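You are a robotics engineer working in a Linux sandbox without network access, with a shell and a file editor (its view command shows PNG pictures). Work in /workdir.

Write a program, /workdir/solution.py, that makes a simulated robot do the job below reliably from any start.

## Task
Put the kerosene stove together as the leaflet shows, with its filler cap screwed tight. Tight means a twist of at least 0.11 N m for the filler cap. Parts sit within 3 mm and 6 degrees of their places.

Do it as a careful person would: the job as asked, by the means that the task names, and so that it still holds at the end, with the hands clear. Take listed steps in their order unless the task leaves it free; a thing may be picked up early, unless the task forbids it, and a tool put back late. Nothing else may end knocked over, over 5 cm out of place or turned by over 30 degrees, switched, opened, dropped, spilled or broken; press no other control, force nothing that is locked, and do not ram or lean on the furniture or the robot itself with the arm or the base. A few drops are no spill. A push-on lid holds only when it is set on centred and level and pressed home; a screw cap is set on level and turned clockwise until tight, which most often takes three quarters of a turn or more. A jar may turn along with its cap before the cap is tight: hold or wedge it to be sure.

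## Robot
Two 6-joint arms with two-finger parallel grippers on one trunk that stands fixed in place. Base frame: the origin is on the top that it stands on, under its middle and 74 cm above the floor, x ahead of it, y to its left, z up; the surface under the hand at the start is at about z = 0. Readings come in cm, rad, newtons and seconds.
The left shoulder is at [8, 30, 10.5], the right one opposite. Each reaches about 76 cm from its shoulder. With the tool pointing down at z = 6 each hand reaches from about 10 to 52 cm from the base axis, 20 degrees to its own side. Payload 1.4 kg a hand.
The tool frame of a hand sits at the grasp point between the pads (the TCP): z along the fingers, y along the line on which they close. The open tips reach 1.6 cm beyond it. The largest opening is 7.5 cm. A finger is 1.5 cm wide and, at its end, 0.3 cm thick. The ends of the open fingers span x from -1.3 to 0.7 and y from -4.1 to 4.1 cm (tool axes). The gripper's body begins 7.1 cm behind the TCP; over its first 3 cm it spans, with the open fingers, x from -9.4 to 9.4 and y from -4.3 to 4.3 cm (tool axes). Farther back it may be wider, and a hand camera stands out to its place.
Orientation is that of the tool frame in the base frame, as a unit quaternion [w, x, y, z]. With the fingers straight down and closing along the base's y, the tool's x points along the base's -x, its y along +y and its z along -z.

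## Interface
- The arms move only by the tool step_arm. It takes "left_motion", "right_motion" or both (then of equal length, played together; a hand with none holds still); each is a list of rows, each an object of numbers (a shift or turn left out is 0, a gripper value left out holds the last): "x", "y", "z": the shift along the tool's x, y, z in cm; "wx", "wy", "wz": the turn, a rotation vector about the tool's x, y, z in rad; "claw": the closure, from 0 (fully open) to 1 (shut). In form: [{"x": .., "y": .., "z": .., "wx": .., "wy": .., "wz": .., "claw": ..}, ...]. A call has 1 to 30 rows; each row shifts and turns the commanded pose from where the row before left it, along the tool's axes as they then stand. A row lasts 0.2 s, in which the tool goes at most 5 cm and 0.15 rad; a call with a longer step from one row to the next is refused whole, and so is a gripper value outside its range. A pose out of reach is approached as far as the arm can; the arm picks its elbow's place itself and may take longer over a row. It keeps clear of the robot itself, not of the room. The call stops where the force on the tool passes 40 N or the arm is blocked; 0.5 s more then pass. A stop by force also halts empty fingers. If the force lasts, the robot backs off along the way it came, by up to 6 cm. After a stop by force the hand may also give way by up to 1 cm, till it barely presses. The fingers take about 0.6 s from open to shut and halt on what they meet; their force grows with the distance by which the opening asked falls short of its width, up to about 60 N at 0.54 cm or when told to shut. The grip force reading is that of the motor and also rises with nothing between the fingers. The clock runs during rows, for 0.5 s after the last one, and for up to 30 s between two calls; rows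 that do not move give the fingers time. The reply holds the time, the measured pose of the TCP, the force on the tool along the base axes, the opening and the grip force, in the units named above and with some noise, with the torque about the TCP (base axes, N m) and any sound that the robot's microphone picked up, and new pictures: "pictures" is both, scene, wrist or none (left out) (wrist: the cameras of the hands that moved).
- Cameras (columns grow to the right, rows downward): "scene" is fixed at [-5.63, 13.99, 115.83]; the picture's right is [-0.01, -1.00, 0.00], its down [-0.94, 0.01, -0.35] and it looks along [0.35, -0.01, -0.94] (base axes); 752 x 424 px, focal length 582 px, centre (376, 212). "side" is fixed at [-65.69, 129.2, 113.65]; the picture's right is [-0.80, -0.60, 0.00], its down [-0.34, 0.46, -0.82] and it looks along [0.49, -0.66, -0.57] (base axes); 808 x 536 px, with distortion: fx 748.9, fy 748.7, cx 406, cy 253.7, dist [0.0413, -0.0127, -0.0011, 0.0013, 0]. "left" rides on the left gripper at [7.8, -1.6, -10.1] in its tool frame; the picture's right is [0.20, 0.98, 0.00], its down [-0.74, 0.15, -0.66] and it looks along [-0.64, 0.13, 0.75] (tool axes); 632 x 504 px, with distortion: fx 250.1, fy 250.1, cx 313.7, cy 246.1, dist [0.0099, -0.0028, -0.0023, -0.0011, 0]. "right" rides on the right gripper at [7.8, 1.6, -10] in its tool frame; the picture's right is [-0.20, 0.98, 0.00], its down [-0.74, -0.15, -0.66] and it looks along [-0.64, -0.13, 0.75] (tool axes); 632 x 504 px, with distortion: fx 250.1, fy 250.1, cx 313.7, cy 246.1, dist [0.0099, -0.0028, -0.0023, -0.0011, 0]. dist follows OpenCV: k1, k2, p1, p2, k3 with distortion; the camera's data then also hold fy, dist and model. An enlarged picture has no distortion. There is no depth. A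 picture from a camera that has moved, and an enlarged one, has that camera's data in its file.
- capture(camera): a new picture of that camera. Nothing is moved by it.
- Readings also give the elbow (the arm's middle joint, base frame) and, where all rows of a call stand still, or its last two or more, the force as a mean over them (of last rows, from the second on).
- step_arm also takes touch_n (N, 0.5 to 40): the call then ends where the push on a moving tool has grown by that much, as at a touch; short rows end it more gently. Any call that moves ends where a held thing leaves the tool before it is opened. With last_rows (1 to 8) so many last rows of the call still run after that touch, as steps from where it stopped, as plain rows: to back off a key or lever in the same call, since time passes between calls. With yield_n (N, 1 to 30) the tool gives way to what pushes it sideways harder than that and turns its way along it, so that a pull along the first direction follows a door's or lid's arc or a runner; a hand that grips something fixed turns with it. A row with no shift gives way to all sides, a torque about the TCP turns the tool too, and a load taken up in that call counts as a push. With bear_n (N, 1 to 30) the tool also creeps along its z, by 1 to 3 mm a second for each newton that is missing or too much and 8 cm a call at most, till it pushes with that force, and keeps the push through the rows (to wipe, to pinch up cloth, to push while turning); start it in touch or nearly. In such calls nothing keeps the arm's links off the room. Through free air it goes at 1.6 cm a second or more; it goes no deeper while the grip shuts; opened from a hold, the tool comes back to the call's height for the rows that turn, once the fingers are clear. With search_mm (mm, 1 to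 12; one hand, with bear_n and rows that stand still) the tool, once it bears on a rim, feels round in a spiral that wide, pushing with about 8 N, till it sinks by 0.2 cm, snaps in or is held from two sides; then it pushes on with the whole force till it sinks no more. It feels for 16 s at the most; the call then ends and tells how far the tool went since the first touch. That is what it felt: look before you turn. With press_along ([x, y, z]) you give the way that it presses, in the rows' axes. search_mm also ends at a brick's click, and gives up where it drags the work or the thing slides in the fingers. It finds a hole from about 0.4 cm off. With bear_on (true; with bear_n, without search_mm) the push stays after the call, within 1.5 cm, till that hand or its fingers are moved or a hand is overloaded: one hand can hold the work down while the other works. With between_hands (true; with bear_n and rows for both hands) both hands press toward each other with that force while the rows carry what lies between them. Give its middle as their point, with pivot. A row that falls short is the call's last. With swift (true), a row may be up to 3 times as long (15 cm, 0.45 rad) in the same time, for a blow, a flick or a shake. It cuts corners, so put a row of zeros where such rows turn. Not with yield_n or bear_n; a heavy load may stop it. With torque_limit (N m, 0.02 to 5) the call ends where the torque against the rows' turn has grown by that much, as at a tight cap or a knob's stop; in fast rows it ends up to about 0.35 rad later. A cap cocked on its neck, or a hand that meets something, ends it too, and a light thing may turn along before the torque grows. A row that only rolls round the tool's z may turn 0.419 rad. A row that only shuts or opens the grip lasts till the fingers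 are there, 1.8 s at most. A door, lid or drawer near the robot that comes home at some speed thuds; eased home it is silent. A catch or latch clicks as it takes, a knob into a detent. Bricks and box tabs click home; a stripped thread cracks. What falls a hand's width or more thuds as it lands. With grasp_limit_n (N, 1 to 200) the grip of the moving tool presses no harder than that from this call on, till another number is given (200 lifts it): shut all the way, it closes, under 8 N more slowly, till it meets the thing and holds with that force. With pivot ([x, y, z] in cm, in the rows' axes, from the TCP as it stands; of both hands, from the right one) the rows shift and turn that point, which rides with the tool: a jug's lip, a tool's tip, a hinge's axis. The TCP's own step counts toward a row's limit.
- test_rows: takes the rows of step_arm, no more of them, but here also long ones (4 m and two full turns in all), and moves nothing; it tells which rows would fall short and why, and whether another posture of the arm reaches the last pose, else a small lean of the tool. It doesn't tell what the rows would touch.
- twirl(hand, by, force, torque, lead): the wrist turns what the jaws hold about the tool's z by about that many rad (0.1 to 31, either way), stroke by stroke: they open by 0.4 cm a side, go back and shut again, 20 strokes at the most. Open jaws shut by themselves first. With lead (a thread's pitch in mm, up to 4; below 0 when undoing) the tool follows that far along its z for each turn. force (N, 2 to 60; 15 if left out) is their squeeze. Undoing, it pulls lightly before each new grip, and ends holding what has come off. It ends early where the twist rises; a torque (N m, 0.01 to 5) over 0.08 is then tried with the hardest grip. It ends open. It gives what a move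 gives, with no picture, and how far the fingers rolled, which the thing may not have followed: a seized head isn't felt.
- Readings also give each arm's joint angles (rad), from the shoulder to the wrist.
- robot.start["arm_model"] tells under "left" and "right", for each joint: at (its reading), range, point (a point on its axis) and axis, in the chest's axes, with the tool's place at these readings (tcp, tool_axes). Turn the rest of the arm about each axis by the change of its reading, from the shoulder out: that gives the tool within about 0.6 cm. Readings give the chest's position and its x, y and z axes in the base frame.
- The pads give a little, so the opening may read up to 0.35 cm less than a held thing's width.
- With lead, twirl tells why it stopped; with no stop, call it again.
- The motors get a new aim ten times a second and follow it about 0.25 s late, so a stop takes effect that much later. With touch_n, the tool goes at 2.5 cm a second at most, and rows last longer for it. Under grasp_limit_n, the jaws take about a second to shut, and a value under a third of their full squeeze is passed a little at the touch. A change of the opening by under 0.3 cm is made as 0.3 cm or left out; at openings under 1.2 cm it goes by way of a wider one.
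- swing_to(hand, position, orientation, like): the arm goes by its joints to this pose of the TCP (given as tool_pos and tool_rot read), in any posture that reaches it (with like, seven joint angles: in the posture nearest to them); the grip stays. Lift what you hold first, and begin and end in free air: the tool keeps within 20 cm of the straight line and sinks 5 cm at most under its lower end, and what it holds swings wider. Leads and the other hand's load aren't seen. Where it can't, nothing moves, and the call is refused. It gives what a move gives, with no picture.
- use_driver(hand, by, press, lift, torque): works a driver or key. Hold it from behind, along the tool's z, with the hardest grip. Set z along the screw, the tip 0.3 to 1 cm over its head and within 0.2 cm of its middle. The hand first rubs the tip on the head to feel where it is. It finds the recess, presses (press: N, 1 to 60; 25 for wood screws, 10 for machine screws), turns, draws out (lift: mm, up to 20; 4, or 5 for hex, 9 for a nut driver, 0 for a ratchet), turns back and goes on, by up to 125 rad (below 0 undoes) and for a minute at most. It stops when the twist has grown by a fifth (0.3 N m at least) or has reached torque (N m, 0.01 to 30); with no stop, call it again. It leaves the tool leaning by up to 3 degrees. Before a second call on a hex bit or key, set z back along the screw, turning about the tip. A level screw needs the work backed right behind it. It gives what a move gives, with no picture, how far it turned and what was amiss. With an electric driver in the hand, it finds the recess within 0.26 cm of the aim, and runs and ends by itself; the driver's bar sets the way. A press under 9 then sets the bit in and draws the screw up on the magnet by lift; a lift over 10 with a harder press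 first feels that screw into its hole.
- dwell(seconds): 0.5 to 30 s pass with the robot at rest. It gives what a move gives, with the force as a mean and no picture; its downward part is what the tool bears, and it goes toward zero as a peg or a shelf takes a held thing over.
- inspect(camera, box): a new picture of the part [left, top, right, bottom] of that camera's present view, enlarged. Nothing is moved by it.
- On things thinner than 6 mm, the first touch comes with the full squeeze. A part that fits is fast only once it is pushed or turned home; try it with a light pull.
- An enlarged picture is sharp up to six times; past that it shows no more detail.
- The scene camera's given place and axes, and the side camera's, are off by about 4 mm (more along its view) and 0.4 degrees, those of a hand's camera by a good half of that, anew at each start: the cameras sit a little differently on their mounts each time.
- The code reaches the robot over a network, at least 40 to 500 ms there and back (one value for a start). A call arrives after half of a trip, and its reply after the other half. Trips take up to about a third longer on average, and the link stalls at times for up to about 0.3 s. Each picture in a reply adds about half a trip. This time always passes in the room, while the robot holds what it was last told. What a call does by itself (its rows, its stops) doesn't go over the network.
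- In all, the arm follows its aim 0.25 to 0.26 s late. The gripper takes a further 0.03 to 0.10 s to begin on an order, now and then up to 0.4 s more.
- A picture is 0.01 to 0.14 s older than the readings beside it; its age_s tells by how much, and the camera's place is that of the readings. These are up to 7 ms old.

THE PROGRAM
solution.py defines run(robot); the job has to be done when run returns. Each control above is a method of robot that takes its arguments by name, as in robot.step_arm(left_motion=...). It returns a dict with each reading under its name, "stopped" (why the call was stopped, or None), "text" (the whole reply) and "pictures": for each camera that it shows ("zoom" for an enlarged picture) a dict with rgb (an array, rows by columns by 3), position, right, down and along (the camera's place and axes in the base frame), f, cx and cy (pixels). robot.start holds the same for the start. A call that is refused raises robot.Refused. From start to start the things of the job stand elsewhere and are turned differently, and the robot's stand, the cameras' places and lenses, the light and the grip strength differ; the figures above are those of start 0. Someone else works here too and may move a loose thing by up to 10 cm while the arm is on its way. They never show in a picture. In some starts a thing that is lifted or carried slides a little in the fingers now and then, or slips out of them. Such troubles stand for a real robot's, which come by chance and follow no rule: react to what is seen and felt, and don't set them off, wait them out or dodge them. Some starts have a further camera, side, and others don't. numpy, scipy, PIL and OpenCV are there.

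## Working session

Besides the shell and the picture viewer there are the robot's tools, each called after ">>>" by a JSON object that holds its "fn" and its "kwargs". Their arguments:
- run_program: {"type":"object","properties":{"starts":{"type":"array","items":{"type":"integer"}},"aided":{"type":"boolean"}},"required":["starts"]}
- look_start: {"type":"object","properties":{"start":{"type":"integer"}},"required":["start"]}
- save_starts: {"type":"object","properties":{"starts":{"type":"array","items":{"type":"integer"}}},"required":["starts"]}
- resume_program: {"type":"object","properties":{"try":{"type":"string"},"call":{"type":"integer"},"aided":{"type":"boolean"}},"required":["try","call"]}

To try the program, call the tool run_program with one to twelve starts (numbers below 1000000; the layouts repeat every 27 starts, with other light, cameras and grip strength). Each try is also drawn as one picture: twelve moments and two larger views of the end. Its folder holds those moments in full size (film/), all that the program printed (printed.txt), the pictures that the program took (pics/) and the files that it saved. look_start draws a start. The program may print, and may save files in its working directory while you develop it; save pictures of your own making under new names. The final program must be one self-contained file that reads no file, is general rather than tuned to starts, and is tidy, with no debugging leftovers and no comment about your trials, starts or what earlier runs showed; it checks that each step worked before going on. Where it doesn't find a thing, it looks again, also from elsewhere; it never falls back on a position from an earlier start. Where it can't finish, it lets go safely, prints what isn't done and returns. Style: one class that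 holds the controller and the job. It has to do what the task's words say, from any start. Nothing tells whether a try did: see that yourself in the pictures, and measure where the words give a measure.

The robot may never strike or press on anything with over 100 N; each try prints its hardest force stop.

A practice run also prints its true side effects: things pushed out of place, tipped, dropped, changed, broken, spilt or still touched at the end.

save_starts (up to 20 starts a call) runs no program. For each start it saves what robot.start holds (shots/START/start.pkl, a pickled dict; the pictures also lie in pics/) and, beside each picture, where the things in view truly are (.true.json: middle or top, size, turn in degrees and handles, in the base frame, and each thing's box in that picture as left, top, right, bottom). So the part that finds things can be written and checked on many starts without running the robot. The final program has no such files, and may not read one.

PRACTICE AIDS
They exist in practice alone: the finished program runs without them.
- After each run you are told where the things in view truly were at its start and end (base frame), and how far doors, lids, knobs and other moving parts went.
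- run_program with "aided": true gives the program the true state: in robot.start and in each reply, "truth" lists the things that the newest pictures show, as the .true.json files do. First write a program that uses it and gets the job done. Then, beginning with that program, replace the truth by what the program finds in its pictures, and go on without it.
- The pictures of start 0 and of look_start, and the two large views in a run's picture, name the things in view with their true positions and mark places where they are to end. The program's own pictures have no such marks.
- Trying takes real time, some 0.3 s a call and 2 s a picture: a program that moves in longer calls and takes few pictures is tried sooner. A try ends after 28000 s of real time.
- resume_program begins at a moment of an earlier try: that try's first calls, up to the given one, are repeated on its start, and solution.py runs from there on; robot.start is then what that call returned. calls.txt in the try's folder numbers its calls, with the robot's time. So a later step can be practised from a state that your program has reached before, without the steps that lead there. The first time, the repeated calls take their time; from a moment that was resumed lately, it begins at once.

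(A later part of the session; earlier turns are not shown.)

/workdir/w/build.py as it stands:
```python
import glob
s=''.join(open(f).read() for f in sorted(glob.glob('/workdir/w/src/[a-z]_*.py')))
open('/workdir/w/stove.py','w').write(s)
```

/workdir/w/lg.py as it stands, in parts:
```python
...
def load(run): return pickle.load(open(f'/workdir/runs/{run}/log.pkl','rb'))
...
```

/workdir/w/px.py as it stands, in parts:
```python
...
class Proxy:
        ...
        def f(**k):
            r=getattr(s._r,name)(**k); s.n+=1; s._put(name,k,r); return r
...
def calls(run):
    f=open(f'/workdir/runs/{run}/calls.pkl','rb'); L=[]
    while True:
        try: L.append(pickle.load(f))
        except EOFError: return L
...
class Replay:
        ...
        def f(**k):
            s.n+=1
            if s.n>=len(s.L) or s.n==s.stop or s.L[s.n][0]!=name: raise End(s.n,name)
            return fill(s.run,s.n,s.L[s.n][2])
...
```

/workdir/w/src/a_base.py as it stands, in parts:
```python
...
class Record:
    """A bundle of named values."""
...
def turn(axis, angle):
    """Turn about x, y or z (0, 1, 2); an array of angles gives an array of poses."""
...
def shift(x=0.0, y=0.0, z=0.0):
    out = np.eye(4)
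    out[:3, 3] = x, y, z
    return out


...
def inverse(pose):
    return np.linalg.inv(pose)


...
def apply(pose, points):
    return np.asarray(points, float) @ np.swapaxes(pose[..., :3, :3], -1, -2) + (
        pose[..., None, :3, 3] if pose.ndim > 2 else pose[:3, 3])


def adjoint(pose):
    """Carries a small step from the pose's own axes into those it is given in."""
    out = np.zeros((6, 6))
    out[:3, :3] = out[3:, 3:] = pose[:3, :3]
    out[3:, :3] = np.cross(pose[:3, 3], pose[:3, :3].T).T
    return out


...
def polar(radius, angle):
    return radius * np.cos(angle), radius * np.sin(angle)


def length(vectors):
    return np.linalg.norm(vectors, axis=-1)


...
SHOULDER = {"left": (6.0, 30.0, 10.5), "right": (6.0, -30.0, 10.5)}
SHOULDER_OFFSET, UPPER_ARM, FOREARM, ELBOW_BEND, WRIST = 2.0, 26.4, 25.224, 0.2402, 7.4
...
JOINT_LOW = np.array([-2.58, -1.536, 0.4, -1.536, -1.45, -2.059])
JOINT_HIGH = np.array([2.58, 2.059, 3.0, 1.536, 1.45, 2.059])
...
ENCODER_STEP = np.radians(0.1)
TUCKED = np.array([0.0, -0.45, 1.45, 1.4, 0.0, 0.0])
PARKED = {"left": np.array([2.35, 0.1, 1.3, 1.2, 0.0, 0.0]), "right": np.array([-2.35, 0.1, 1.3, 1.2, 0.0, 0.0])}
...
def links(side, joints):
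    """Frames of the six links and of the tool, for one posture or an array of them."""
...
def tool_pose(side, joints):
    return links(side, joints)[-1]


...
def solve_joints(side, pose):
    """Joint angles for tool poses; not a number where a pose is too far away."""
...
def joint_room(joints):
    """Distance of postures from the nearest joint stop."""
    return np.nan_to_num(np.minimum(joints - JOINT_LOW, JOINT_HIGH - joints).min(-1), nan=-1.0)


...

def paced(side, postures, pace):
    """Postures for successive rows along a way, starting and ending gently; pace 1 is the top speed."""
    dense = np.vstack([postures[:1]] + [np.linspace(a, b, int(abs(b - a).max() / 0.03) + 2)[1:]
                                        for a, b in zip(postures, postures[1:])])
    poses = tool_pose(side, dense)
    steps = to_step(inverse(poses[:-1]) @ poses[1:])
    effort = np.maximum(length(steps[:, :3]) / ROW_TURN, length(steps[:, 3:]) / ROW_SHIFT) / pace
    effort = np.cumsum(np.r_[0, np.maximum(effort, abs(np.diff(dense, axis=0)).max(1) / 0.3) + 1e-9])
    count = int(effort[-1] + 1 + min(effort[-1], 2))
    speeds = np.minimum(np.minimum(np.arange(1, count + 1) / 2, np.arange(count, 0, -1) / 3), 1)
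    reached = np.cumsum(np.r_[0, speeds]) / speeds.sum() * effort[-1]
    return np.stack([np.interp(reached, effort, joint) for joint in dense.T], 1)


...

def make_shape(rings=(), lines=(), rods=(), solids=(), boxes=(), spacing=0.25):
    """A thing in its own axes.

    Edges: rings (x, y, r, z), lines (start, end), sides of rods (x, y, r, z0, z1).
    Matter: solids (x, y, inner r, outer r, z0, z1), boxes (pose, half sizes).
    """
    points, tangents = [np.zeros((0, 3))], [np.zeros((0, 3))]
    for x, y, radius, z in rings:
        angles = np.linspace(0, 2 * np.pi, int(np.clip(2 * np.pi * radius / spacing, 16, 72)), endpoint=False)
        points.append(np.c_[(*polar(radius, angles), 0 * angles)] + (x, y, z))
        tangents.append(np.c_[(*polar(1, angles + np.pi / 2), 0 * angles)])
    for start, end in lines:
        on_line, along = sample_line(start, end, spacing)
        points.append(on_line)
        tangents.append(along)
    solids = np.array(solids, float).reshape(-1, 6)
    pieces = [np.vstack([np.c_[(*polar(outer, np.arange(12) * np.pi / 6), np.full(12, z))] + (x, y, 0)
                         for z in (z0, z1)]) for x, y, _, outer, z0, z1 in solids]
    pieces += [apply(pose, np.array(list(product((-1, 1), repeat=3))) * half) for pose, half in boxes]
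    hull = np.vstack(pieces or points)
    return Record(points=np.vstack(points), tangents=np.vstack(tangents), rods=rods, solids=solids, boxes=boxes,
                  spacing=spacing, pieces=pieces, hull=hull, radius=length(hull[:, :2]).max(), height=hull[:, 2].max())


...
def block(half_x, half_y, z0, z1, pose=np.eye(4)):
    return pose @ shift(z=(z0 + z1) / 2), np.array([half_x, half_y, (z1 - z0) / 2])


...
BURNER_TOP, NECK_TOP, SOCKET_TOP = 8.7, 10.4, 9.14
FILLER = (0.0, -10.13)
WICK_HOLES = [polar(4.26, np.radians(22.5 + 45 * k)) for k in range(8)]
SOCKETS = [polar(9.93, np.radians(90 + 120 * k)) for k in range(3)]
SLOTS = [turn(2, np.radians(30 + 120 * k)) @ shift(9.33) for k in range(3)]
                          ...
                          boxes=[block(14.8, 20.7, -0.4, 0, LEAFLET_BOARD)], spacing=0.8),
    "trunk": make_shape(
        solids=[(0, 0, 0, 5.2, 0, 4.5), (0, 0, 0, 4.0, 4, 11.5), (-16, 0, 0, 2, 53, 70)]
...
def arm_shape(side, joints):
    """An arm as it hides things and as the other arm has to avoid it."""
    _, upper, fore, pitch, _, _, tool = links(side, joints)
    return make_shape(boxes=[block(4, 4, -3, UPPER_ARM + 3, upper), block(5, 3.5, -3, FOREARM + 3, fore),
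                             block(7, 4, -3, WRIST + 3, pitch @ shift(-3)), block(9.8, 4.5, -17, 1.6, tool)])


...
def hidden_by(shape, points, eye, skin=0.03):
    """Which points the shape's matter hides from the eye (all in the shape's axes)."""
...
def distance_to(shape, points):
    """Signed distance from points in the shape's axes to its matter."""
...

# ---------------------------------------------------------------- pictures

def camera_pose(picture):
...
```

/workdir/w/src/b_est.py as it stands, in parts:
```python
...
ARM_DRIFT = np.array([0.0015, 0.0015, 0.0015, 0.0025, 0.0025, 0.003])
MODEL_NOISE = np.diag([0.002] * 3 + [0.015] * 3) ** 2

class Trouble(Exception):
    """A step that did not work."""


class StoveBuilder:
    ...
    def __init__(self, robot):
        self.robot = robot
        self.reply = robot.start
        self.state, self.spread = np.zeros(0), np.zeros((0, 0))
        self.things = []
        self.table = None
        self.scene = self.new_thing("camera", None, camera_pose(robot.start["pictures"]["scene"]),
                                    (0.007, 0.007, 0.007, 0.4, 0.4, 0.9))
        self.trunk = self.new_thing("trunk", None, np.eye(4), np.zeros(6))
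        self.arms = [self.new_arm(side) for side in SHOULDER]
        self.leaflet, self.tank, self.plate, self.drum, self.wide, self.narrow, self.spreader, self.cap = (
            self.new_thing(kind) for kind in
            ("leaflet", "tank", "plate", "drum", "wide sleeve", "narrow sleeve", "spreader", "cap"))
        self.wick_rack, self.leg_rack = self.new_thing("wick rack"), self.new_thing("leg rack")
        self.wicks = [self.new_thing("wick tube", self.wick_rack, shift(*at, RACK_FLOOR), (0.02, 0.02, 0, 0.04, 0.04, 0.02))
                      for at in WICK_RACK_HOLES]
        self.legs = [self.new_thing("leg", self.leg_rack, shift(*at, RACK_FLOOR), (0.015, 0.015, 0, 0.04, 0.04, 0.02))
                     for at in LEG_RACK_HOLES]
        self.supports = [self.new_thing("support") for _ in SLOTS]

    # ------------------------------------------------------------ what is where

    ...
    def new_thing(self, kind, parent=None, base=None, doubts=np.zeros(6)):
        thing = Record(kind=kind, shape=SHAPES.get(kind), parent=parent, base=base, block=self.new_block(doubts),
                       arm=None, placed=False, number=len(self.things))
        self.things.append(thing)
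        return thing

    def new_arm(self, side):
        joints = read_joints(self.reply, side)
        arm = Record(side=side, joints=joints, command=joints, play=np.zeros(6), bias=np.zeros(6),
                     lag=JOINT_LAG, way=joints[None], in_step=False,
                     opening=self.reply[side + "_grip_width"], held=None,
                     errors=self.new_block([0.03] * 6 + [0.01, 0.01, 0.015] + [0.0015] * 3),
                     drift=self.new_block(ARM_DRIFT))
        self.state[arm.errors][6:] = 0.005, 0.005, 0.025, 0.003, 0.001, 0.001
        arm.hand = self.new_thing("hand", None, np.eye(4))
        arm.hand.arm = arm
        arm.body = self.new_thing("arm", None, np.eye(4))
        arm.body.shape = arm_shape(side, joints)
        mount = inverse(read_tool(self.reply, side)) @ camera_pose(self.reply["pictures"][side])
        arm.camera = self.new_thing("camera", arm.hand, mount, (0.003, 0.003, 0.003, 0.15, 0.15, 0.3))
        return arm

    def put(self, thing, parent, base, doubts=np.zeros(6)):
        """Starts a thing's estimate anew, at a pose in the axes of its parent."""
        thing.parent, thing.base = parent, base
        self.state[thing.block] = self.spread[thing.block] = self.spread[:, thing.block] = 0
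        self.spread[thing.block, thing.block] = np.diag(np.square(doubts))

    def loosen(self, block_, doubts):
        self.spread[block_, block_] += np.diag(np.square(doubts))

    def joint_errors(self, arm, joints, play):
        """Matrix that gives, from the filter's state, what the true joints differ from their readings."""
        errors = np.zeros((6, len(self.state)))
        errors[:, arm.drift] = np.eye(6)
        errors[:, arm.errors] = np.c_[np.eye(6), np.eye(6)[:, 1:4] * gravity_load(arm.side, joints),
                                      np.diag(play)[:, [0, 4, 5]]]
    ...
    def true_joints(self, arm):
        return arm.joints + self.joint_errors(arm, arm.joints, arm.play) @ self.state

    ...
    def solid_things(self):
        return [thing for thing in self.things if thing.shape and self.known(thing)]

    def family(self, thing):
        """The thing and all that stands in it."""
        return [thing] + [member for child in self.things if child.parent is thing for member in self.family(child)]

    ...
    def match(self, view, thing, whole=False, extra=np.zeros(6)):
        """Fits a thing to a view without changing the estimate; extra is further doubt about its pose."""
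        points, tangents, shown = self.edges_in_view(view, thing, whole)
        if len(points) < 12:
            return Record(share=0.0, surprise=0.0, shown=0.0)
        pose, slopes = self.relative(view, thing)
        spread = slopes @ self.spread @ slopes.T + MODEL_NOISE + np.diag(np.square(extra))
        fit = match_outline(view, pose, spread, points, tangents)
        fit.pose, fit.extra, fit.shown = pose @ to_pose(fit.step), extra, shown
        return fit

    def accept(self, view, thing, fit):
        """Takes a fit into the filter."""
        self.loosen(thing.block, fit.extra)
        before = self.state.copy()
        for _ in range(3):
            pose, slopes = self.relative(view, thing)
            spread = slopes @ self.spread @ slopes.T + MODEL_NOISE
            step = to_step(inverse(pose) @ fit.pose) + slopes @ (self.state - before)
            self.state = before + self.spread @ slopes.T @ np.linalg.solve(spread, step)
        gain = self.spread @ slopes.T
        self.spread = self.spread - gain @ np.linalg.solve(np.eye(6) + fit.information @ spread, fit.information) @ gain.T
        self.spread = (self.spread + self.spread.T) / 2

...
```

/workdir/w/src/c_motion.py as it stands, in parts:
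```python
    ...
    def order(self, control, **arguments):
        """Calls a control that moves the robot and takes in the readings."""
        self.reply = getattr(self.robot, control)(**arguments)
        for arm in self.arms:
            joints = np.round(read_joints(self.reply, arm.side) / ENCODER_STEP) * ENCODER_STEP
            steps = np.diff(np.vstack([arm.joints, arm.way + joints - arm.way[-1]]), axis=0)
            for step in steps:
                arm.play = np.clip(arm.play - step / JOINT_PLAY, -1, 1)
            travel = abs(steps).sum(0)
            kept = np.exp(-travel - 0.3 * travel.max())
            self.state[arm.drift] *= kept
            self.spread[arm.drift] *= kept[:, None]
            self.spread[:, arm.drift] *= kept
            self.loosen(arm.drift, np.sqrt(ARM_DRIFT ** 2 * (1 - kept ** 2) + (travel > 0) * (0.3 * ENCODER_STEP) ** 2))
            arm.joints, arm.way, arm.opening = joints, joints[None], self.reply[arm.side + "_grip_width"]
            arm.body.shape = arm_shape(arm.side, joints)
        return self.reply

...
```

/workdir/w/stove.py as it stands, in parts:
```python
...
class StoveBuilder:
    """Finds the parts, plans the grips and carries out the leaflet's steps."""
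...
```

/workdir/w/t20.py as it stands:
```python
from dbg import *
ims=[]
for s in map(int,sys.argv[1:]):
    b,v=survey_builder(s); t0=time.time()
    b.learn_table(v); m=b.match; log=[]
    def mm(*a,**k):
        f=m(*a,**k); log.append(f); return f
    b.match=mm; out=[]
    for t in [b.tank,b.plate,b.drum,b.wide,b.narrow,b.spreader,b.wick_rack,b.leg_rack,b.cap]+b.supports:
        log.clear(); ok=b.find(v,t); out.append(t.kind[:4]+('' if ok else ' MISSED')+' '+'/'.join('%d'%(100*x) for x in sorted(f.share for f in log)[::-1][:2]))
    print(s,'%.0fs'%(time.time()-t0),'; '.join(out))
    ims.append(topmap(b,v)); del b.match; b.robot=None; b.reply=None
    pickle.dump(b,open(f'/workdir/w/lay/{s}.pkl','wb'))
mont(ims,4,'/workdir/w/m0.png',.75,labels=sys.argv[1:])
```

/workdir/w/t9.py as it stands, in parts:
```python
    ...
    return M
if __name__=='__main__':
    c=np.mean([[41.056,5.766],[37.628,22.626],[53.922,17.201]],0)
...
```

```bash
cd /workdir; python3 - <<'E'
s=open('w/src/a_base.py').read()
s=s.replace('''# ---------------------------------------------------------------- pictures
''','''def hand_balls(opening):
    """Balls (x, y, z, r) in tool axes that cover the gripper."""
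    balls = [(x, y, -7.9, 2.2) for x in (-7.8, -4.4, -1.0) for y in (-2.7, 0, 2.7)]
    balls += [(-4.4, 0, z, 3.1) for z in (-11.5, -15, -18.5)] + [(x, 0, -12, 1.4) for x in (0, 2, 4, 6)]
    balls += [(8.5, y, -10.9, 2.0) for y in (-1.7, 1.7)]
    for z, back, thick in FINGER_SECTIONS:
        r = thick / 2
        for x in np.linspace(back + r, 0.8 - r, int((0.8 - back - thick) / max(0.45, 1.4 * r)) + 2):
            balls += [(x, side * (opening / 2 + r), z, r) for side in (-1, 1)]
    return np.array(balls)


def shape_balls(shape, spacing=1.5):
    """Balls that cover the walls of a shape."""
    def levels(low, high):
        return np.linspace(low, high, int((high - low) / spacing) + 2)

    points = [apply(pose, list(product(*(levels(-h, h) for h in half)))) for pose, half in shape.boxes]
    for x, y, inner, outer, z0, z1 in shape.solids:
        for radius, z in product(levels(inner, outer) if outer - inner > 2 else [outer], levels(z0, z1)):
            angles = np.linspace(0, 2 * np.pi, int(2 * np.pi * radius / spacing) + 2)[1:]
            points.append(np.c_[(*polar(radius, angles), 0 * angles)] + (x, y, z))
    points = np.vstack(points)
    return np.c_[points, np.full(len(points), 0.2)]


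def moved_balls(pose, balls):
    centres = apply(pose, balls[:, :3])
    return np.concatenate([centres, np.broadcast_to(balls[:, 3:], centres.shape[:-1] + (1,))], -1)


def arm_balls(side, joints, in_hand):
    """Balls in base axes that cover an arm and what is in its hand, for each of these postures."""
    _, upper, fore, pitch, _, _, tool = links(side, joints)
    return np.concatenate([moved_balls(tool, in_hand), moved_balls(pitch, WRIST_BALLS),
                           moved_balls(fore, FOREARM_BALLS), moved_balls(upper, UPPER_ARM_BALLS)], -2)


FINGER_SECTIONS = ((1.45, -0.55, 0.3), (1.0, -0.95, 0.4), (0.45, -1.45, 0.5), (-0.2, -2.1, 0.58), (-0.95, -2.75, 0.68),
                   (-1.8, -3.5, 0.9), (-2.8, -4.5, 1.25), (-4.0, -5.7, 1.7), (-5.3, -8.0, 2.2), (-6.8, -9.7, 2.5))
WRIST_BALLS = np.array([(0, 0, 0, 3.5), (-4.5, 0, 3, 3), (-3.5, 0, WRIST, 3.3), (-7, 0, WRIST, 3.5)])
FOREARM_BALLS = np.array([(-0.08 * (FOREARM - z), 0, z, 4.2) for z in (0, 5, 10, 15, 20)])
UPPER_ARM_BALLS = np.array([(0, 0, z, 3.5) for z in (10, 14, 18, 22)])


# ---------------------------------------------------------------- pictures
''')
s=s.replace('''def make_shape(''','''def make_shape(''')
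open('w/src/a_base.py','w').write(s)

s=open('w/src/b_est.py').read()
s=s.replace('''class Trouble(Exception):''','''
def make_grip(tips, width, opening, offset=0.0, yaws=None, tilts=(-0.15, 0.05, 0.2, 0.35, 0.5, 0.65, 0.85), cost=0.0):
    """Ways to take a standing thing: the fingertips' height, the width held and the opening before.

    The fingers close on a line at this offset from the thing's axis.
    """
    wall = width < 1
    pad = np.array([-0.5 if wall else 0.0, 0.0, 0.7])
    return [Record(pose=shift(0, offset, tips + 0.9 * np.cos(tilt) + 0.7 * abs(np.sin(tilt))) @ turn(1, np.pi - tilt) @ shift(*-pad),
                   yaws=np.radians(np.arange(0, 360, 15) if yaws is None else yaws), width=width, opening=opening,
                   cost=cost + abs(tilt - 0.2), wall=wall, tilt=tilt) for tilt in tilts]


GRIPS = {
    "cap": make_grip(0.3, 3.1, 5.0, tilts=(0,)),
    "wick tube": make_grip(3.9, 1.2, 2.6),
    "drum": make_grip(5.8, 0.3, 2.4, 7.66) + make_grip(5.8, 0.3, 2.4, -7.66),
    "wide sleeve": make_grip(8.0, 0.3, 2.2, 5.78) + make_grip(8.0, 0.3, 2.2, -5.78),
    "narrow sleeve": make_grip(9.4, 5.64, 7.4) + make_grip(9.9, 0.3, 2.0, 2.67, cost=2) + make_grip(9.9, 0.3, 2.0, -2.67, cost=2),
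    "spreader": make_grip(1.55, 1.58, 3.4),
    "leg": make_grip(10.6, 1.4, 3.0) + make_grip(7.5, 1.4, 3.0),
    "plate": make_grip(0.15, 5.95, 7.5, 9.52) + make_grip(0.15, 5.95, 7.5, -9.52),
    "support": make_grip(1.5, 1.12, 3.0, yaws=(0, 180)) + make_grip(1.9, 4.3, 6.0, yaws=(90, 270), cost=1.5),
}
# The turns after which a thing that is not round fits its place again.
SYMMETRY = {"plate": 2 * np.pi / 3, "support": np.pi}


class Trouble(Exception):''')
s=s.replace('''    def put(self, thing, parent, base, doubts=np.zeros(6)):
        """Starts a thing's estimate anew, at a pose in the axes of its parent."""
        thing.parent, thing.base = parent, base
        self.state[thing.block] = self.spread[thing.block] = self.spread[:, thing.block] = 0
        self.spread[thing.block, thing.block] = np.diag(np.square(doubts))

    def loosen(self, block_, doubts):
        self.spread[block_, block_] += np.diag(np.square(doubts))
''','''    def put(self, thing, parent, base, doubts=np.zeros(6)):
        """Starts a thing's estimate anew, at a pose in the axes of its parent."""
        thing.parent, thing.base = parent, base
        self.state[thing.block] = self.spread[thing.block] = self.spread[:, thing.block] = 0
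        self.spread[thing.block, thing.block] = self.doubt(thing, doubts)

    def doubt(self, thing, doubts):
        """Covariance of a thing's pose from doubts in its own axes or, if it is held, in the tool's."""
        carry = adjoint(inverse(thing.base)) if thing.parent is not None and thing.parent.arm else np.eye(6)
        return carry @ np.diag(np.square(doubts)) @ carry.T

    def loosen(self, thing, doubts):
        self.spread[thing.block, thing.block] += self.doubt(thing, doubts)
''')
s=s.replace("+ MODEL_NOISE + np.diag(np.square(extra))","+ MODEL_NOISE + self.doubt(thing, extra)").replace("self.loosen(thing.block, fit.extra)","self.loosen(thing, fit.extra)")
s=s.replace('in_step=False,\n','in_step=False, calibrated=False,\n')
s=s.replace('''        self.supports = [self.new_thing("support") for _ in SLOTS]
''','''        self.supports = [self.new_thing("support") for _ in SLOTS]
        self.wall = self.new_thing("wall", self.leaflet, np.eye(4))
''')
s=s.replace("arm=None, placed=False, number","arm=None, seat=None, number")
open('w/src/b_est.py','w').write(s)
s=open('w/src/a_base.py').read()
s=s.replace('''    "trunk": make_shape(''','''    "wall": make_shape(boxes=[block(5, 150, 0, 150, shift(23))]),
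    "trunk": make_shape(''')
open('w/src/a_base.py','w').write(s)
s=open('w/src/c_motion.py').read()
s=s.replace('''            self.loosen(arm.drift, np.sqrt(ARM_DRIFT ** 2 * (1 - kept ** 2) + (travel > 0) * (0.3 * ENCODER_STEP) ** 2))
''','''            self.spread[arm.drift, arm.drift] += np.diag(ARM_DRIFT ** 2 * (1 - kept ** 2) + (travel > 0) * ENCODER_STEP ** 2 / 12)
''')
open('w/src/c_motion.py','w').write(s)
E
cat > w/src/d_plan.py <<'E'

    # ------------------------------------------------------------ planning

    def clearance(self, balls, ignored=()):
        """For each row of balls, how far it keeps from the table and from the things on it; 3 at most."""
        flat = balls.reshape(-1, 4)
        gaps = np.minimum(flat[:, 2] - flat[:, 3] + 0.2, 3)
        for thing in self.solid_things():
            if thing not in ignored:
                pose = self.pose(thing)
                hull = apply(pose, thing.shape.hull)
                near = np.flatnonzero(flat[:, 2] - flat[:, 3] < hull[:, 2].max() + 3)
                for axis in (0, 1):
                    beyond = abs(flat[near, axis] - (hull[:, axis].max() + hull[:, axis].min()) / 2) - flat[near, 3]
                    near = near[beyond < np.ptp(hull[:, axis]) / 2 + 3]
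                if len(near):
                    distance = distance_to(thing.shape, apply(inverse(pose), flat[near, :3]))
                    gaps[near] = np.minimum(gaps[near], distance - flat[near, 3])
        return gaps.reshape(balls.shape[:-1]).min(-1)

    def free_height(self, thing, pose):
        """How far a thing has to be lifted from a pose to be clear of all around it."""
        heights = np.arange(1.5, 16, 0.5)
        balls = moved_balls(np.array([shift(z=height) @ pose for height in heights]), shape_balls(thing.shape))
        clear = self.clearance(balls, self.family(thing) + [arm.body for arm in self.arms]) > 0.7
        return heights[clear.argmax()] if clear.any() else heights[-1]

    def strain(self, arm, tools, heights, opening, ignored=()):
        """How awkward each tool pose is, also when raised by these heights; infinite where it cannot be had."""
        joints = np.array([solve_joints(arm.side, shift(z=height) @ tools) for height in heights])
        room = joint_room(joints - self.state[arm.errors][:6]).min(0)
        fit = np.flatnonzero(room > (0.06 if arm.calibrated else 0.1))
        costs = np.full(len(tools), np.inf)
        if len(fit):
            joints = joints[:, fit]
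            reach = wrist_reach(joints).min(0)
            gap = self.clearance(arm_balls(arm.side, joints, hand_balls(opening)),
                                 [*ignored] + [other.body for other in self.arms]).min(0)
            cost = (0.04 / room[fit] + 0.6 * joints[0, :, 4] ** 2 + 0.3 / (joints[0, :, 2] - 0.3)
                    + 4 / np.maximum(reach - 4, 1) + 0.02 * reach + 2.5 * np.exp(-np.maximum(gap, 0) / 0.3))
            costs[fit] = np.where((gap > 0.08) & (reach > 7), cost, np.inf)
        return costs

    def blindness(self, arm, tools, point, ignored):
        """For each tool pose, whether something hides a point from the hand's camera."""
        eyes = apply(tools, self.pose(arm.camera, arm.hand)[None, :3, 3])[:, 0]
        hidden = np.zeros(len(tools), bool)
        for thing in self.solid_things():
            if thing not in ignored and thing.kind != "arm" and length(self.pose(thing)[:2, 3] - point[:2]) < 25:
                local = inverse(self.pose(thing))
                hidden |= hidden_by(thing.shape, apply(local, np.tile(point, (len(tools), 1))), apply(local, eyes))
        return hidden

    def taking(self, arm, thing, pose):
        """For each grip, the cost of taking a thing from a pose at each of the grip's yaws."""
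        lift = self.free_height(thing, pose)
        costs = []
        for grip in GRIPS[thing.kind]:
            tools = pose @ turn(2, grip.yaws) @ grip.pose
            heights = (0, lift / 2, max(lift, self.rise(thing, grip)))
            costs.append(self.strain(arm, tools, heights, grip.opening) + grip.cost)
        return costs

    def setting(self, arm, thing, seat):
        """For each grip, the cost of setting a thing into a seat at each of the grip's yaws."""
        pose = self.pose(seat.parent) @ seat.pose
        lift = self.free_height(thing, pose)
        mouth = apply(pose, (0, 0, seat.depth + 0.3))
        costs = []
        for grip in GRIPS[thing.kind]:
            tools = pose @ turn(2, grip.yaws) @ grip.pose
            cost = self.strain(arm, tools, (0, lift / 2, max(lift, self.rise(thing, grip))), grip.width + 1.0, [thing])
            if thing.shape.radius < 2.5 and np.isfinite(cost).any():
                cost += 2 * self.blindness(arm, shift(z=seat.depth) @ tools, mouth, [thing])
            costs.append(cost)
        return costs

    def rise(self, thing, grip):
        """How far the hand has to be raised from a grip for the fingers to be well above the thing."""
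        return thing.shape.height - grip.pose[2, 3] + 3.2

    def plan(self, things, seats, arms):
        """The easiest way for one of the arms to take one of the things to one of the seats."""
        best = Record(cost=np.inf)
        for arm in arms:
            def distance(pose):
                return length(pose[:2, 3] - SHOULDER[arm.side][:2])

            picks = [(thing, self.taking(arm, thing, self.pose(thing))) for thing in things]
            picks = [(thing, costs) for thing, costs in picks if np.isfinite(np.hstack(costs)).any()]
            places = [(seat, self.setting(arm, things[0], seat)) for seat in seats if picks]
            for (thing, pick), (seat, place), (k, grip) in product(picks, places, enumerate(GRIPS[things[0].kind])):
                turns = grip.yaws - grip.yaws[:, None]
                costs = pick[k][:, None] + place[k] + (0 if self.is_parked(arm) else -0.7)
                if thing.kind in SYMMETRY:
                    costs[np.cos(2 * np.pi * turns / SYMMETRY[thing.kind]) < 0.999] = np.inf
                costs += 0.06 * (distance(self.pose(thing)) - min(distance(self.pose(other)) for other in things))
                costs += 0.15 * (max(distance(self.pose(other.parent) @ other.pose) for other in seats)
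                                 - distance(self.pose(seat.parent) @ seat.pose)) * (len(seats) > 3)
                i, j = np.unravel_index(costs.argmin(), costs.shape)
                if costs[i, j] < best.cost:
                    best = Record(cost=costs[i, j], arm=arm, thing=thing, seat=seat, grip=grip,
                                  hold=turn(2, grip.yaws[i]) @ grip.pose, target=seat.pose @ turn(2, turns[i, j]))
        return best

    def is_parked(self, arm):
        return abs(arm.joints - PARKED[arm.side]).max() < 0.1

    def route(self, arm, goal, opening):
        """Postures, as true joint angles, by which the arm gets to a goal posture without touching anything."""
        start = self.true_joints(arm)
        in_hand, ignored = [hand_balls(opening)], [arm.body]
        if arm.held:
            in_hand.append(moved_balls(self.pose(arm.held, arm.hand), shape_balls(arm.held.shape)))
            ignored.append(arm.held)
        in_hand = np.vstack(in_hand)

        def spare(way):
            postures = densely(way, 0.025)
            gaps = self.clearance(arm_balls(arm.side, postures, in_hand), ignored)
            run = np.cumsum(np.r_[0, length(np.diff(tool_pose(arm.side, postures)[:, :3, 3], axis=0))])
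            needed = np.minimum(np.minimum(gaps[0] + 0.2 * run, gaps[-1] + 0.2 * (run[-1] - run)) - 0.25, 1.8)
            return min((gaps - needed).min(), wrist_reach(postures).min() - 5)

        def extent(way):
            return (abs(np.diff(way, axis=0)) * (1.5, 1.5, 1.5, 1, 1, 0.7)).max(1).sum() + 0.1 * len(way)

        ups, downs = ([[raised(arm.side, end, height * k / 2) for k in (1, 2) if height] for height in (0, 4, 8, 13, 19)]
                      for end in (start, goal))
        middles = [[], [(start + goal) / 2 - (0, 0.4, 0, 0, 0, 0)],
                   [np.r_[end[0], TUCKED[1:4], (start[4:] + goal[4:]) / 2] for end in (start, goal)]]
        ways = [np.array([start, *up, *middle, *down[::-1], goal]) for up, middle, down in product(ups, middles, downs)]
        random = np.random.default_rng(0)
        detours = [np.array([start, *ups[k], via, *downs[k][::-1], goal]) for k in (1, 2, 3) for via in
                   np.clip((start + goal) / 2 + random.normal(0, 0.5, (30, 6)), JOINT_LOW + 0.15, JOINT_HIGH - 0.15)]
        for way in sorted(ways, key=extent) + sorted(detours, key=extent):
            if spare(way) > 0:
                return way[1:]
        raise Trouble(f"no free way for the {arm.side} arm")
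E
python3 - <<'E'
s=open('/workdir/w/src/a_base.py').read()
s=s.replace('''def paced(side, postures, pace):''','''def wrist_reach(joints):
    """Distance of the wrist from the axis of the arm's base; near zero, rows cannot steer the arm."""
    upper, fore, pitch = np.moveaxis(np.cumsum(joints[..., 1:4], -1), -1, 0)
    return SHOULDER_OFFSET + UPPER_ARM * np.sin(upper) + FOREARM * np.sin(fore - ELBOW_BEND) + WRIST * np.sin(pitch)


def raised(side, joints, height):
    """A posture with the hand so much higher, and as little turned as the joints allow."""
    above = solve_joints(side, shift(z=height) @ tool_pose(side, joints))
    if np.isnan(above).any() or wrist_reach(above) < 6:
        above = joints - (0, height / 45, 0, 0, 0, 0)
    return np.clip(above, np.minimum(JOINT_LOW + 0.08, joints), np.maximum(JOINT_HIGH - 0.08, joints))


def densely(postures, step):
    return np.vstack([postures[:1]] + [np.linspace(a, b, int(abs(b - a).max() / step) + 2)[1:]
                                       for a, b in zip(postures, postures[1:])])


def paced(side, postures, pace):''').replace('''    dense = np.vstack([postures[:1]] + [np.linspace(a, b, int(abs(b - a).max() / 0.03) + 2)[1:]
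                                        for a, b in zip(postures, postures[1:])])
''','''    dense = densely(postures, 0.03)
''')
open('/workdir/w/src/a_base.py','w').write(s)
E
cat > w/src/e_job.py <<'E'

    # ------------------------------------------------------------ the job

    def steps(self):
        """The leaflet's steps: the parts of each, and the seats that they go into."""
        def seat(parent, place, mouth, floor):
            return Record(parent=parent, pose=place @ shift(z=floor), depth=mouth - floor)

        middle = np.eye(4)
        return [([self.cap], [seat(self.tank, shift(*FILLER), NECK_TOP, CAP_SEAT)]),
                (self.wicks, [seat(self.tank, shift(*at), BURNER_TOP, WICK_SEAT) for at in WICK_HOLES]),
                ([self.drum], [seat(self.tank, middle, 9.41, BURNER_TOP)]),
                ([self.wide], [seat(self.tank, middle, 9.38, BURNER_TOP)]),
                ([self.narrow], [seat(self.tank, middle, 9.64, BURNER_TOP)]),
                ([self.spreader], [seat(self.narrow, middle, 11.4, 10.4)]),
                (self.legs, [seat(self.tank, shift(*at), SOCKET_TOP, LEG_SEAT) for at in SOCKETS]),
                ([self.plate], [seat(self.tank, middle, LEG_SEAT + 14.9, LEG_SEAT + 13.45)]),
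                (self.supports, [seat(self.plate, slot, 1.26, 0.5) for slot in SLOTS])]
E
sed -i 's/^FILLER = (0.0, -10.13)/CAP_SEAT, WICK_SEAT, LEG_SEAT = 9.35, 6.1, 6.1\nFILLER = (0.0, -10.13)/' w/src/a_base.py
cat > w/t21.py <<'E'
from dbg import *
def load_layout(s):
    b=pickle.load(open(f'/workdir/w/lay/{s}.pkl','rb'))
    for a in b.arms: a.joints=PARKED[a.side].copy(); a.body.shape=arm_shape(a.side,a.joints); a.calibrated=True
    return b
if __name__=='__main__':
  for s in map(int,sys.argv[1:]):
    b=load_layout(s); t0=time.time(); out=[]; tr=0
    for things,seats in b.steps():
        things=list(things); seats=list(seats); o=things[0].kind[:4]+':'
        while things:
            p=b.plan(things,seats,b.arms)
            if not np.isfinite(p.cost):
                p.thing=things[0]; p.seat=seats[0]; p.target=p.seat.pose; o+=' NONE'
            else:
                o+=' %s%.0f(%.1f)'%(p.arm.side[0],p.cost,p.grip.tilt); a=p.arm; t1=time.time()
                for x in b.arms:
                    if x is not a: x.joints=PARKED[x.side].copy(); x.body.shape=arm_shape(x.side,x.joints)
                try:
                    P=b.pose(p.thing); q=solve_joints(a.side,shift(z=b.rise(p.thing,p.grip))@P@p.hold); b.route(a,q,p.grip.opening)
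                    a.joints=solve_joints(a.side,shift(z=b.free_height(p.thing,P))@P@p.hold); b.state[a.errors]=0
                    b.put(p.thing,a.hand,inverse(p.hold)); a.held=p.thing
                    T=b.pose(p.seat.parent)@p.target
                    b.route(a,solve_joints(a.side,shift(z=b.free_height(p.thing,T))@T@p.hold),p.grip.width)
                except Trouble as e: o+='NOWAY'+('h' if a.held else 'e')
                T=b.pose(p.seat.parent)@p.target; a.held=None; a.joints=solve_joints(a.side,shift(z=b.rise(p.thing,p.grip))@T@p.hold); tr+=time.time()-t1
            b.put(p.thing,p.seat.parent,p.target); things.remove(p.thing); seats.remove(p.seat)
        out.append(o)
    print(s,'%.0fs/%.0fs'%(time.time()-t0,tr),' '.join(out),flush=True)
E
python3 w/build.py; cd w; python3 t20.py 0 1 2 3 4 5 6 7 8 9 >/dev/null & cd /workdir/w; python3 t20.py 10 11 12 13 14 15 19 21 23 > /dev/null; wait; python3 t21.py 0 1 2
```

```text
0 17s/10s cap: l4(0.0) wick: l2(0.5) l2(0.5) l2(0.5) l2(0.7) l2(0.7) l2(0.7) l3(0.7) l3(0.7) drum: l2(0.7) wide: r4(0.8)NOWAYh narr: l2(0.5)NOWAYh spre: l3(0.7) leg: l2(0.5)NOWAYe l2(0.5)NOWAYe l3(0.7)NOWAYe plat: l3(0.5) supp: l3(0.7) l4(0.7) NONE
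1 11s/5s cap: l3(0.0) wick: l2(0.3) l2(0.3) l2(0.3) l2(0.3) l2(0.5) l2(0.5) l2(0.5) l2(0.3) drum: l2(0.5) wide: NONE narr: l2(0.5)NOWAYe spre: l3(0.5) leg: l2(0.5)NOWAYe l2(0.5)NOWAYe l3(0.8)NOWAYe plat: l3(0.5) supp: l2(0.7) l3(0.7) l4(0.8)
2 15s/9s cap: r3(0.0) wick: r2(0.3) r2(0.3) r2(0.3) r2(0.3) r2(0.3) r2(0.5) r2(0.3) r2(0.3) drum: r2(0.3) wide: r2(0.5)NOWAYh narr: r2(0.8)NOWAYh spre: r3(0.5)NOWAYe leg: r2(0.7)NOWAYh r2(0.7) r3(0.7) plat: r3(0.5) supp: r5(0.7) r5(0.5)NOWAYe NONE
```

```bash
cd /workdir/w; cat > t22.py <<'E'
from t21 import *
import stove
old=StoveBuilder.route
def route(b,arm,goal,opening):
    try: return old(b,arm,goal,opening)
    except Trouble:
        start=b.true_joints(arm); ih=[hand_balls(opening)]; ign=[arm.body]
        if arm.held: ih.append(moved_balls(b.pose(arm.held,arm.hand),shape_balls(arm.held.shape))); ign.append(arm.held)
        ih=np.vstack(ih); print('FAIL',arm.held and arm.held.kind,start,goal)
        way=np.array([start,raised(arm.side,start,6),raised(arm.side,start,13),raised(arm.side,goal,13),raised(arm.side,goal,6),goal]); P=densely(way,.025)
        print(' gaps',np.round(b.clearance(arm_balls(arm.side,P,ih),ign)[::3],1),'reach',wrist_reach(way))
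        for t in b.solid_things():
            if t not in ign:
                g=b.clearance(arm_balls(arm.side,P,ih),[x for x in b.things if x is not t])
                if g.min()<1.8: print('   ',t.kind,round(g.min(),2),g.argmin(),len(g),end=';')
        print(); raise
StoveBuilder.route=route
exec(open('t21.py').read().split("if __name__=='__main__':")[1].replace('\n  ','\n'))
E
python3 t22.py 0 | cut -c1-400 | head -30
```

```text
FAIL wide sleeve [-0.183 -0.325  2.361  0.259  0.013  0.014] [0.978 0.398 1.259 0.664 0.238 0.219]
 gaps [1.5 2.5 2.4 2.4 2.4 2.4 2.5 2.5 2.6 2.6 2.7 2.8 2.8 2.9 2.9 2.9 3.  3.  3.  3.  3.  3.  3.  3.  2.9 2.7 2.6 2.3 1.4 1.3 1.2 1.1 0.7 0.7 0.8] reach [23.704 23.704 23.704 34.278 42.565 42.565]
    trunk 1.47 0 103;    arm 1.47 0 103;    leaflet 1.47 0 103;    tank 0.84 102 103;    plate 1.47 0 103;    drum 1.14 94 103;    narrow sleeve 1.47 0 103;    spreader 1.47 0 103;    cap 1.47 0 103;    wick rack 1.47 0 103;    leg rack 1.47 0 103;    wick tube 0.92 102 103;    wick tube 0.86 99 103;    wick tube 0.97 102 103;    wick tube 0.93 102 103;    wick tube 0.72 98 103;    wick tube 0.67 
FAIL narrow sleeve [-1.448 -0.467  2.208  0.903  0.058  0.109] [-0.458 -0.08   1.558  1.168 -0.031 -0.06 ]
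 gaps [ 1.5  2.   2.   2.1  2.1  2.2  2.3  2.4  2.5  2.5  2.5  2.5  2.5  2.5  2.4  2.4  2.4  1.2  0.5 -0.3 -0.1 -0.3  1.4  1.6  1.7  1.9  2.1  2.4  2.6  2.5  1.9  1.   0.6  0.7] reach [18.815 18.815 18.815 18.201 27.238 27.238]
    trunk 1.49 0 100;    arm 1.49 0 100;    leaflet 1.49 0 100;    tank 1.03 99 100;    plate 1.49 0 100;    drum 0.45 54 100;    wide sleeve -0.3 63 100;    spreader 1.49 0 100;    cap 1.49 0 100;    wick rack 1.49 0 100;    leg rack 1.49 0 100;    wick tube 0.71 99 100;    wick tube 0.7 99 100;    wick tube 0.69 97 100;    wick tube 0.67 97 100;    wick tube 0.7 99 100;    wick tube 0.71 99 100;
FAIL None [-0.465 -0.177  1.557  1.117 -0.044 -0.06 ] [ 0.955 -0.577  2.008  1.227  0.13   0.249]
 gaps [1.7 2.9 2.9 2.9 3.  3.  3.  2.9 2.7 2.5 2.2 1.9 2.  2.  2.1 2.1 2.1 2.2 2.2 2.3 2.3 2.3 2.4 2.4 2.4 2.5 2.5 2.5 2.5 2.6 2.6 2.5 2.4 2.3 2.2 2.1 2.  1.8 1.7 1.6 1.5] reach [24.712 24.712 15.048 15.983 14.457 14.457]
    trunk 1.38 122 123;    spreader 1.71 0 123;
FAIL None [-0.139 -0.274  1.618  1.315  0.12   0.222] [ 0.287 -0.611  2.012  1.332 -0.296 -0.585]
 gaps [1.9 2.7 2.8 2.8 2.9 2.9 2.8 2.7 2.5 2.2 1.9 1.6 1.5 1.7 1.8 1.9 2.  2.1 2.2 2.3 2.4 2.4 2.5 2.5 2.4 2.3 2.1 2.  1.9 1.7 1.6 1.5 1.3 1.2] reach [20.805 21.513 11.414 15.076 13.447 12.925]
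    trunk 1.19 99 100;
FAIL None [-0.826 -0.041  1.423  1.303 -0.201 -0.388] [ 0.304 -0.579  2.022  1.402 -0.59  -1.064]
 gaps [1.9 2.9 3.  3.  3.  3.  2.9 3.  3.  2.9 2.8 2.7 2.5 2.5 2.5 2.5 2.5 2.5 2.5 2.5 2.5 2.5 2.5 2.5 2.6 2.6 2.6 2.6 2.5 2.4 2.3 2.2 2.1 2.  1.9 1.7 1.6 1.5 1.4] reach [27.127 28.006 17.474 15.982 14.306 13.26 ]
    trunk 1.37 114 115;
0 15s/8s cap: l4(0.0) wick: l2(0.5) l2(0.5) l2(0.5) l2(0.7) l2(0.7) l2(0.7) l3(0.7) l3(0.7) drum: l2(0.7) wide: r4(0.8)NOWAYh narr: l2(0.5)NOWAYh spre: l3(0.7) leg: l2(0.5)NOWAYe l2(0.5)NOWAYe l3(0.7)NOWAYe plat: l3(0.5) supp: l3(0.7) l4(0.7) NONE
```

```bash
cd /workdir/w; sed -i 's/for z in (10, 14, 18, 22)\])/for z in (14, 18, 22)])/' src/a_base.py
sed -i 's/\[arm.body for arm in self.arms\]) > 0.7/[arm.body for arm in self.arms]) > 1.5/; s/gaps\[0\] + 0.2 \* run, gaps\[-1\] + 0.2 \* (run\[-1\] - run)) - 0.25/gaps[0] + 0.1 * run, gaps[-1] + 0.1 * (run[-1] - run)) - 0.3/; s/(0, 4, 8, 13, 19)\]/(0, 4, 8, 13, 19, 26)]/' src/d_plan.py; python3 build.py
(python3 t21.py 0 1 2 3 4 5 6 7 8 9 > o1.txt & python3 t21.py 10 11 12 13 14 15 19 21 23 > o2.txt; wait); cat o1.txt o2.txt | sed 's/(0\.\([0-9]\))/.\1/g'
```

```text
0 29s/11s cap: l4.0 wick: l2.5 l2.5 l2.5 l2.7 l2.7 l2.7 l3.7 l3.7 drum: l2.7 wide: r4.8 narr: l2.5NOWAYh spre: l3.7 leg: l2.7 l2.7 l3.8 plat: l3.5 supp: l3.7 l4.7 NONE
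1 17s/5s cap: l3.0 wick: l2.3 l2.3 l2.3 l2.3 l2.5 l2.5 l2.5 l2.3 drum: l2.5 wide: NONE narr: l2.5NOWAYh spre: l3.5 leg: l2.7 l2.7 l5.8 plat: l3.5 supp: l2.7 l3.7 l4.8
2 15s/6s cap: r3.0 wick: r2.3 r2.3 r2.3 r2.3 r2.3 r2.5 r2.3 r2.3 drum: r2.5 wide: r2.7 narr: r2.8 spre: r3.5 leg: r2.7 r2.8 r3.8 plat: r3.5 supp: r5.7 r6.7NOWAYe NONE
3 14s/2s cap: l3.0 wick: l2.5 l2.5 l2.5 l2.7 l2.7 l2.7 l2.7 l3.7 drum: l2.7 wide: l3.8 narr: l2.7 spre: l3.7 leg: l2.7 l2.7 l3.8 plat: l3.5 supp: l2.7 l4.7 l5.7
4 8s/2s cap: l3.0 wick: l2.5 l2.5 l2.5 l2.7 l2.7 l2.7 l3.7 l3.7 drum: l2.7 wide: r4.8 narr: r2.8 spre: l4.5 leg: l3.7 l3.7 NONE plat: l3.5 supp: l2.7 l3.7 l5.7
5 19s/10s cap: r3.0 wick: r2.3 r2.3 r2.3 r2.3 r2.3 r2.5 r2.3 r2.3 drum: r2.3 wide: r3.7 narr: r2.5NOWAYh spre: r3.5NOWAYe leg: r2.8NOWAYh r2.7 r2.8 plat: r3.5 supp: r3.7NOWAYh r3.8 r5.7
6 7s/2s cap: r4.0 wick: r2.5 r2.5 r2.5 r2.5 r2.5 r2.5 r2.5 r2.3 drum: r2.5 wide: r3.7 narr: r2.7 spre: r3.7 leg: r2.8 r3.8 r3.8 plat: l4.7 supp: l3.7 r4.8 NONE
7 8s/3s cap: r3.0 wick: r2.3 r2.3 r2.3 r2.3 r2.3 r2.5 r2.3 r2.3 drum: r2.3 wide: r3.7 narr: r5.5NOWAYh spre: r3.5 leg: r2.7 r2.8 r5.8 plat: r3.5 supp: NONE NONE NONE
8 13s/4s cap: l3.0 wick: l2.3 l2.3 l2.3 l2.3 l2.3 l2.5 l2.3 l2.3 drum: l2.5 wide: NONE narr: l2.5NOWAYh spre: l3.5 leg: l2.7 l3.7 l5.7 plat: l2.5 supp: l3.7 l3.7 l5.7
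9 7s/1s cap: NONE wick: l3.3 l2.3 l2.3 l2.3 l2.3 l2.5 l2.5 l2.3 drum: l2.5 wide: l2.7 narr: l2.8 spre: l3.5 leg: l2.7 l2.7 l2.8 plat: l3.5 supp: l3.7 l4.7 NONE
10 13s/3s cap: r3.0 wick: r2.3 r2.2 r2.3 r2.2 r2.2 r2.2 r2.3 r2.2 drum: r2.3 wide: r2.7 narr: r2.7 spre: r3.7 leg: r2.8 r2.8 r3.8 plat: r3.7 supp: r2.7 r3.7 NONE
11 19s/4s cap: l3.0 wick: l2.5 l2.5 l2.5 l2.5 l2.5 l2.7 l2.7 l3.5 drum: l2.7 wide: r4.8 narr: r2.8 spre: l3.5 leg: l2.7 l2.7 l3.8 plat: l3.5 supp: l3.7 l5.7 l3.8
12 13s/5s cap: l3.0 wick: l2.5 l2.3 l2.3 l2.3 l2.5 l2.5 l2.5 l2.5 drum: l2.3 wide: l3.8 narr: l3.5NOWAYh spre: l3.5 leg: l2.7 l2.7 l4.7 plat: l3.5 supp: l3.7 l3.7 l3.8
13 7s/1s cap: r4.0 wick: r3.5 r3.5 r3.3 r3.3 r2.3 r2.3 r2.3 r2.3 drum: r2.5 wide: r2.7 narr: r2.7 spre: r3.7 leg: r2.8 r2.8 r3.8 plat: l4.7 supp: l3.7 l7.8 NONE
14 10s/2s cap: l4.0 wick: l2.5 l2.3 l2.3 l2.5 l2.5 l2.7 l2.5 l2.5 drum: l2.7 wide: l3.7 narr: l2.7 spre: l4.8 leg: l2.7 l2.7 l2.8 plat: l3.5 supp: l3.7 l6.7 NONE
15 12s/2s cap: l3.0 wick: l3.7 l3.7 l3.8 l3.8 l3.8 l3.8 l3.8 r3.5 drum: r2.7 wide: r3.7 narr: r3.7 spre: r3.7 leg: r3.8 l3.7 l4.8 plat: l3.5 supp: l3.7 l4.8 l5.7
19 17s/4s cap: l3.0 wick: l2.5 l2.5 l2.5 l2.5 l2.5 l2.7 l2.7 l2.5 drum: l2.7 wide: l3.7 narr: l3.5NOWAYh spre: l3.5 leg: l2.7 l2.8 l2.8 plat: l3.7 supp: l3.7 l3.8 l6.8
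21 21s/10s cap: l3.0 wick: l2.3 l2.3 l2.3 l2.3 l2.3 l2.3 l2.5 l2.5 drum: l2.3 wide: l3.7 narr: l2.5NOWAYh spre: l3.5 leg: l2.7 l2.7 l3.8 plat: l3.5 supp: l5.7 l5.7 NONE
23 17s/2s cap: l3.0 wick: l2.5 l2.5 l2.5 l2.5 l2.5 l2.7 l2.5 l2.3 drum: l2.5 wide: l3.7 narr: l3.8 spre: l3.7 leg: l2.8 l2.8 l3.8 plat: l4.8 supp: l3.7 l3.8 NONE
```

```bash
cd /workdir; ls w/src; wc -l w/src/*
cd w; python3 t22.py 1 5 | cut -c1-330 | head -20
```

```text
a_base.py
b_est.py
c_motion.py
d_plan.py
e_job.py
  635 w/src/a_base.py
  333 w/src/b_est.py
   60 w/src/c_motion.py
  139 w/src/d_plan.py
   18 w/src/e_job.py
 1185 total
FAIL narrow sleeve [-0.712 -0.702  2.276  1.144  0.276  0.541] [-0.089 -0.01   1.363  1.295  0.071  0.128]
 gaps [ 2.   3.   3.   3.   3.   3.   3.   3.   3.   3.   3.   3.   3.   3.   2.4  1.5  1.8  2.2  3.   3.   3.   3.   3.   3.   2.7  1.9  0.9 -0.1  0.1  0.9  1.7  1.5] reach [12.512 12.512 13.318 17.943 28.77  27.857]
    wide sleeve -0.34 82 94;    wick tube 1.53 93 94;    wick tube 1.52 93 94;    wick tube 1.52 93 94;    wick tube 1.52 93 94;    wick tube 1.52 93 94;    wick tube 1.53 93 94;    wick tube 1.53 93 94;    wick tube 1.53 93 94;
1 12s/4s cap: l3(0.0) wick: l2(0.3) l2(0.3) l2(0.3) l2(0.3) l2(0.5) l2(0.5) l2(0.5) l2(0.3) drum: l2(0.5) wide: NONE narr: l2(0.5)NOWAYh spre: l3(0.5) leg: l2(0.7) l2(0.7) l5(0.8) plat: l3(0.5) supp: l2(0.7) l3(0.7) l4(0.8)
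FAIL narrow sleeve [-0.024  0.417  1.31   1.056 -0.355 -0.744] [ 0.153 -0.211  1.538  1.318 -0.035 -0.062]
 gaps [ 2.   2.5  2.6  2.5  2.7  3.   3.   3.   3.   3.   3.   3.   1.9  0.2 -0.3  0.3  1.   2.1  2.8  1.4  2.4  3.   3.   3.   2.8  2.4  1.2  0.1  0.4  1.2  2. ] reach [40.418 40.418 33.315 12.641 23.134 22.329]
    drum 0.25 39 93;    wide sleeve -0.34 42 93;    wick tube 1.52 92 93;    wick tube 1.53 92 93;    wick tube 1.52 92 93;    wick tube 1.53 92 93;    wick tube 1.52 92 93;    wick tube 1.53 92 93;    wick tube 1.53 92 93;    wick tube 1.53 92 93;
FAIL None [ 0.153 -0.237  1.625  1.257 -0.035 -0.062] [ 0.901 -0.601  2.495  1.185 -0.496 -1.439]
 gaps [1.6 2.8 3.  3.  3.  3.  3.  3.  3.  3.  3.  3.  3.  3.  3.  3.  3.  3.  3.  3.  3.  3.  3.  3.  3.  3.  3.  3.  3.  3.  3.  3.  3.  2.  1.6 1.4 1.3 1.4] reach [22.329 22.672 13.079 14.188 12.671 12.671]
    drum 1.34 107 113;    narrow sleeve 1.6 0 113;    spreader 1.79 112 113;
FAIL leg [ 0.997 -0.503  2.192  0.608  0.099  0.089] [-0.155 -0.569  1.982  0.886  0.109  0.096]
 gaps [1.7 2.3 2.3 2.3 2.4 2.3 2.3 2.6 3.  3.  3.  3.  3.  3.  3.  3.  2.6 1.6 1.2 0.5 0.3 1.7 2.8 3.  3.  3.  3.  3.  3.  3.  2.4 1.7 1.6 1.6 1.6 1.6] reach [19.848 19.848 19.848 16.554 16.554 16.554]
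    drum 1.6 106 107;    narrow sleeve 1.54 54 107;    spreader 0.14 58 107;    leg rack 1.72 0 107;
FAIL support [ 1.413 -0.011  2.225  0.405  0.406  0.6  ] [0.11  0.026 1.284 1.297 0.386 0.564]
 gaps [0.4 0.3 0.3 0.9 2.1 3.  3.  3.  3.  3.  3.  3.  3.  3.  3.  3.  3.  2.3 3.  3.  3.  3.  3.  3.  3.  3.  3.  3.  3.  3.  3.  3.  3.  3.  3.  3.  3.  3.  3.  3.  1.8] reach [28.6   28.6   28.6   18.312 29.651 28.569]
    trunk 0.31 6 121;    arm 1.5 0 121;    leaflet 1.5 0 121;    tank 1.5 0 121;    plate 1.5 0 121;    drum 1.5 0 121;    wide sleeve 1.5 0 121;    narrow sleeve 1.5 0 121;    spreader 1.5 0 121;    cap 1.5 0 121;    wick rack 1.5 0 121;    leg rack 1.5 0 121;    wick tube 1.5 0 121;    wick tube 1.5 0 121;    wick tube 1.5 0 1
5 18s/10s cap: r3(0.0) wick: r2(0.3) r2(0.3) r2(0.3) r2(0.3) r2(0.3) r2(0.5) r2(0.3) r2(0.3) drum: r2(0.3) wide: r3(0.7) narr: r2(0.5)NOWAYh spre: r3(0.5)NOWAYe leg: r2(0.8)NOWAYh r2(0.7) r2(0.8) plat: r3(0.5) supp: r3(0.7)NOWAYh r3(0.8) r5(0.7)
```

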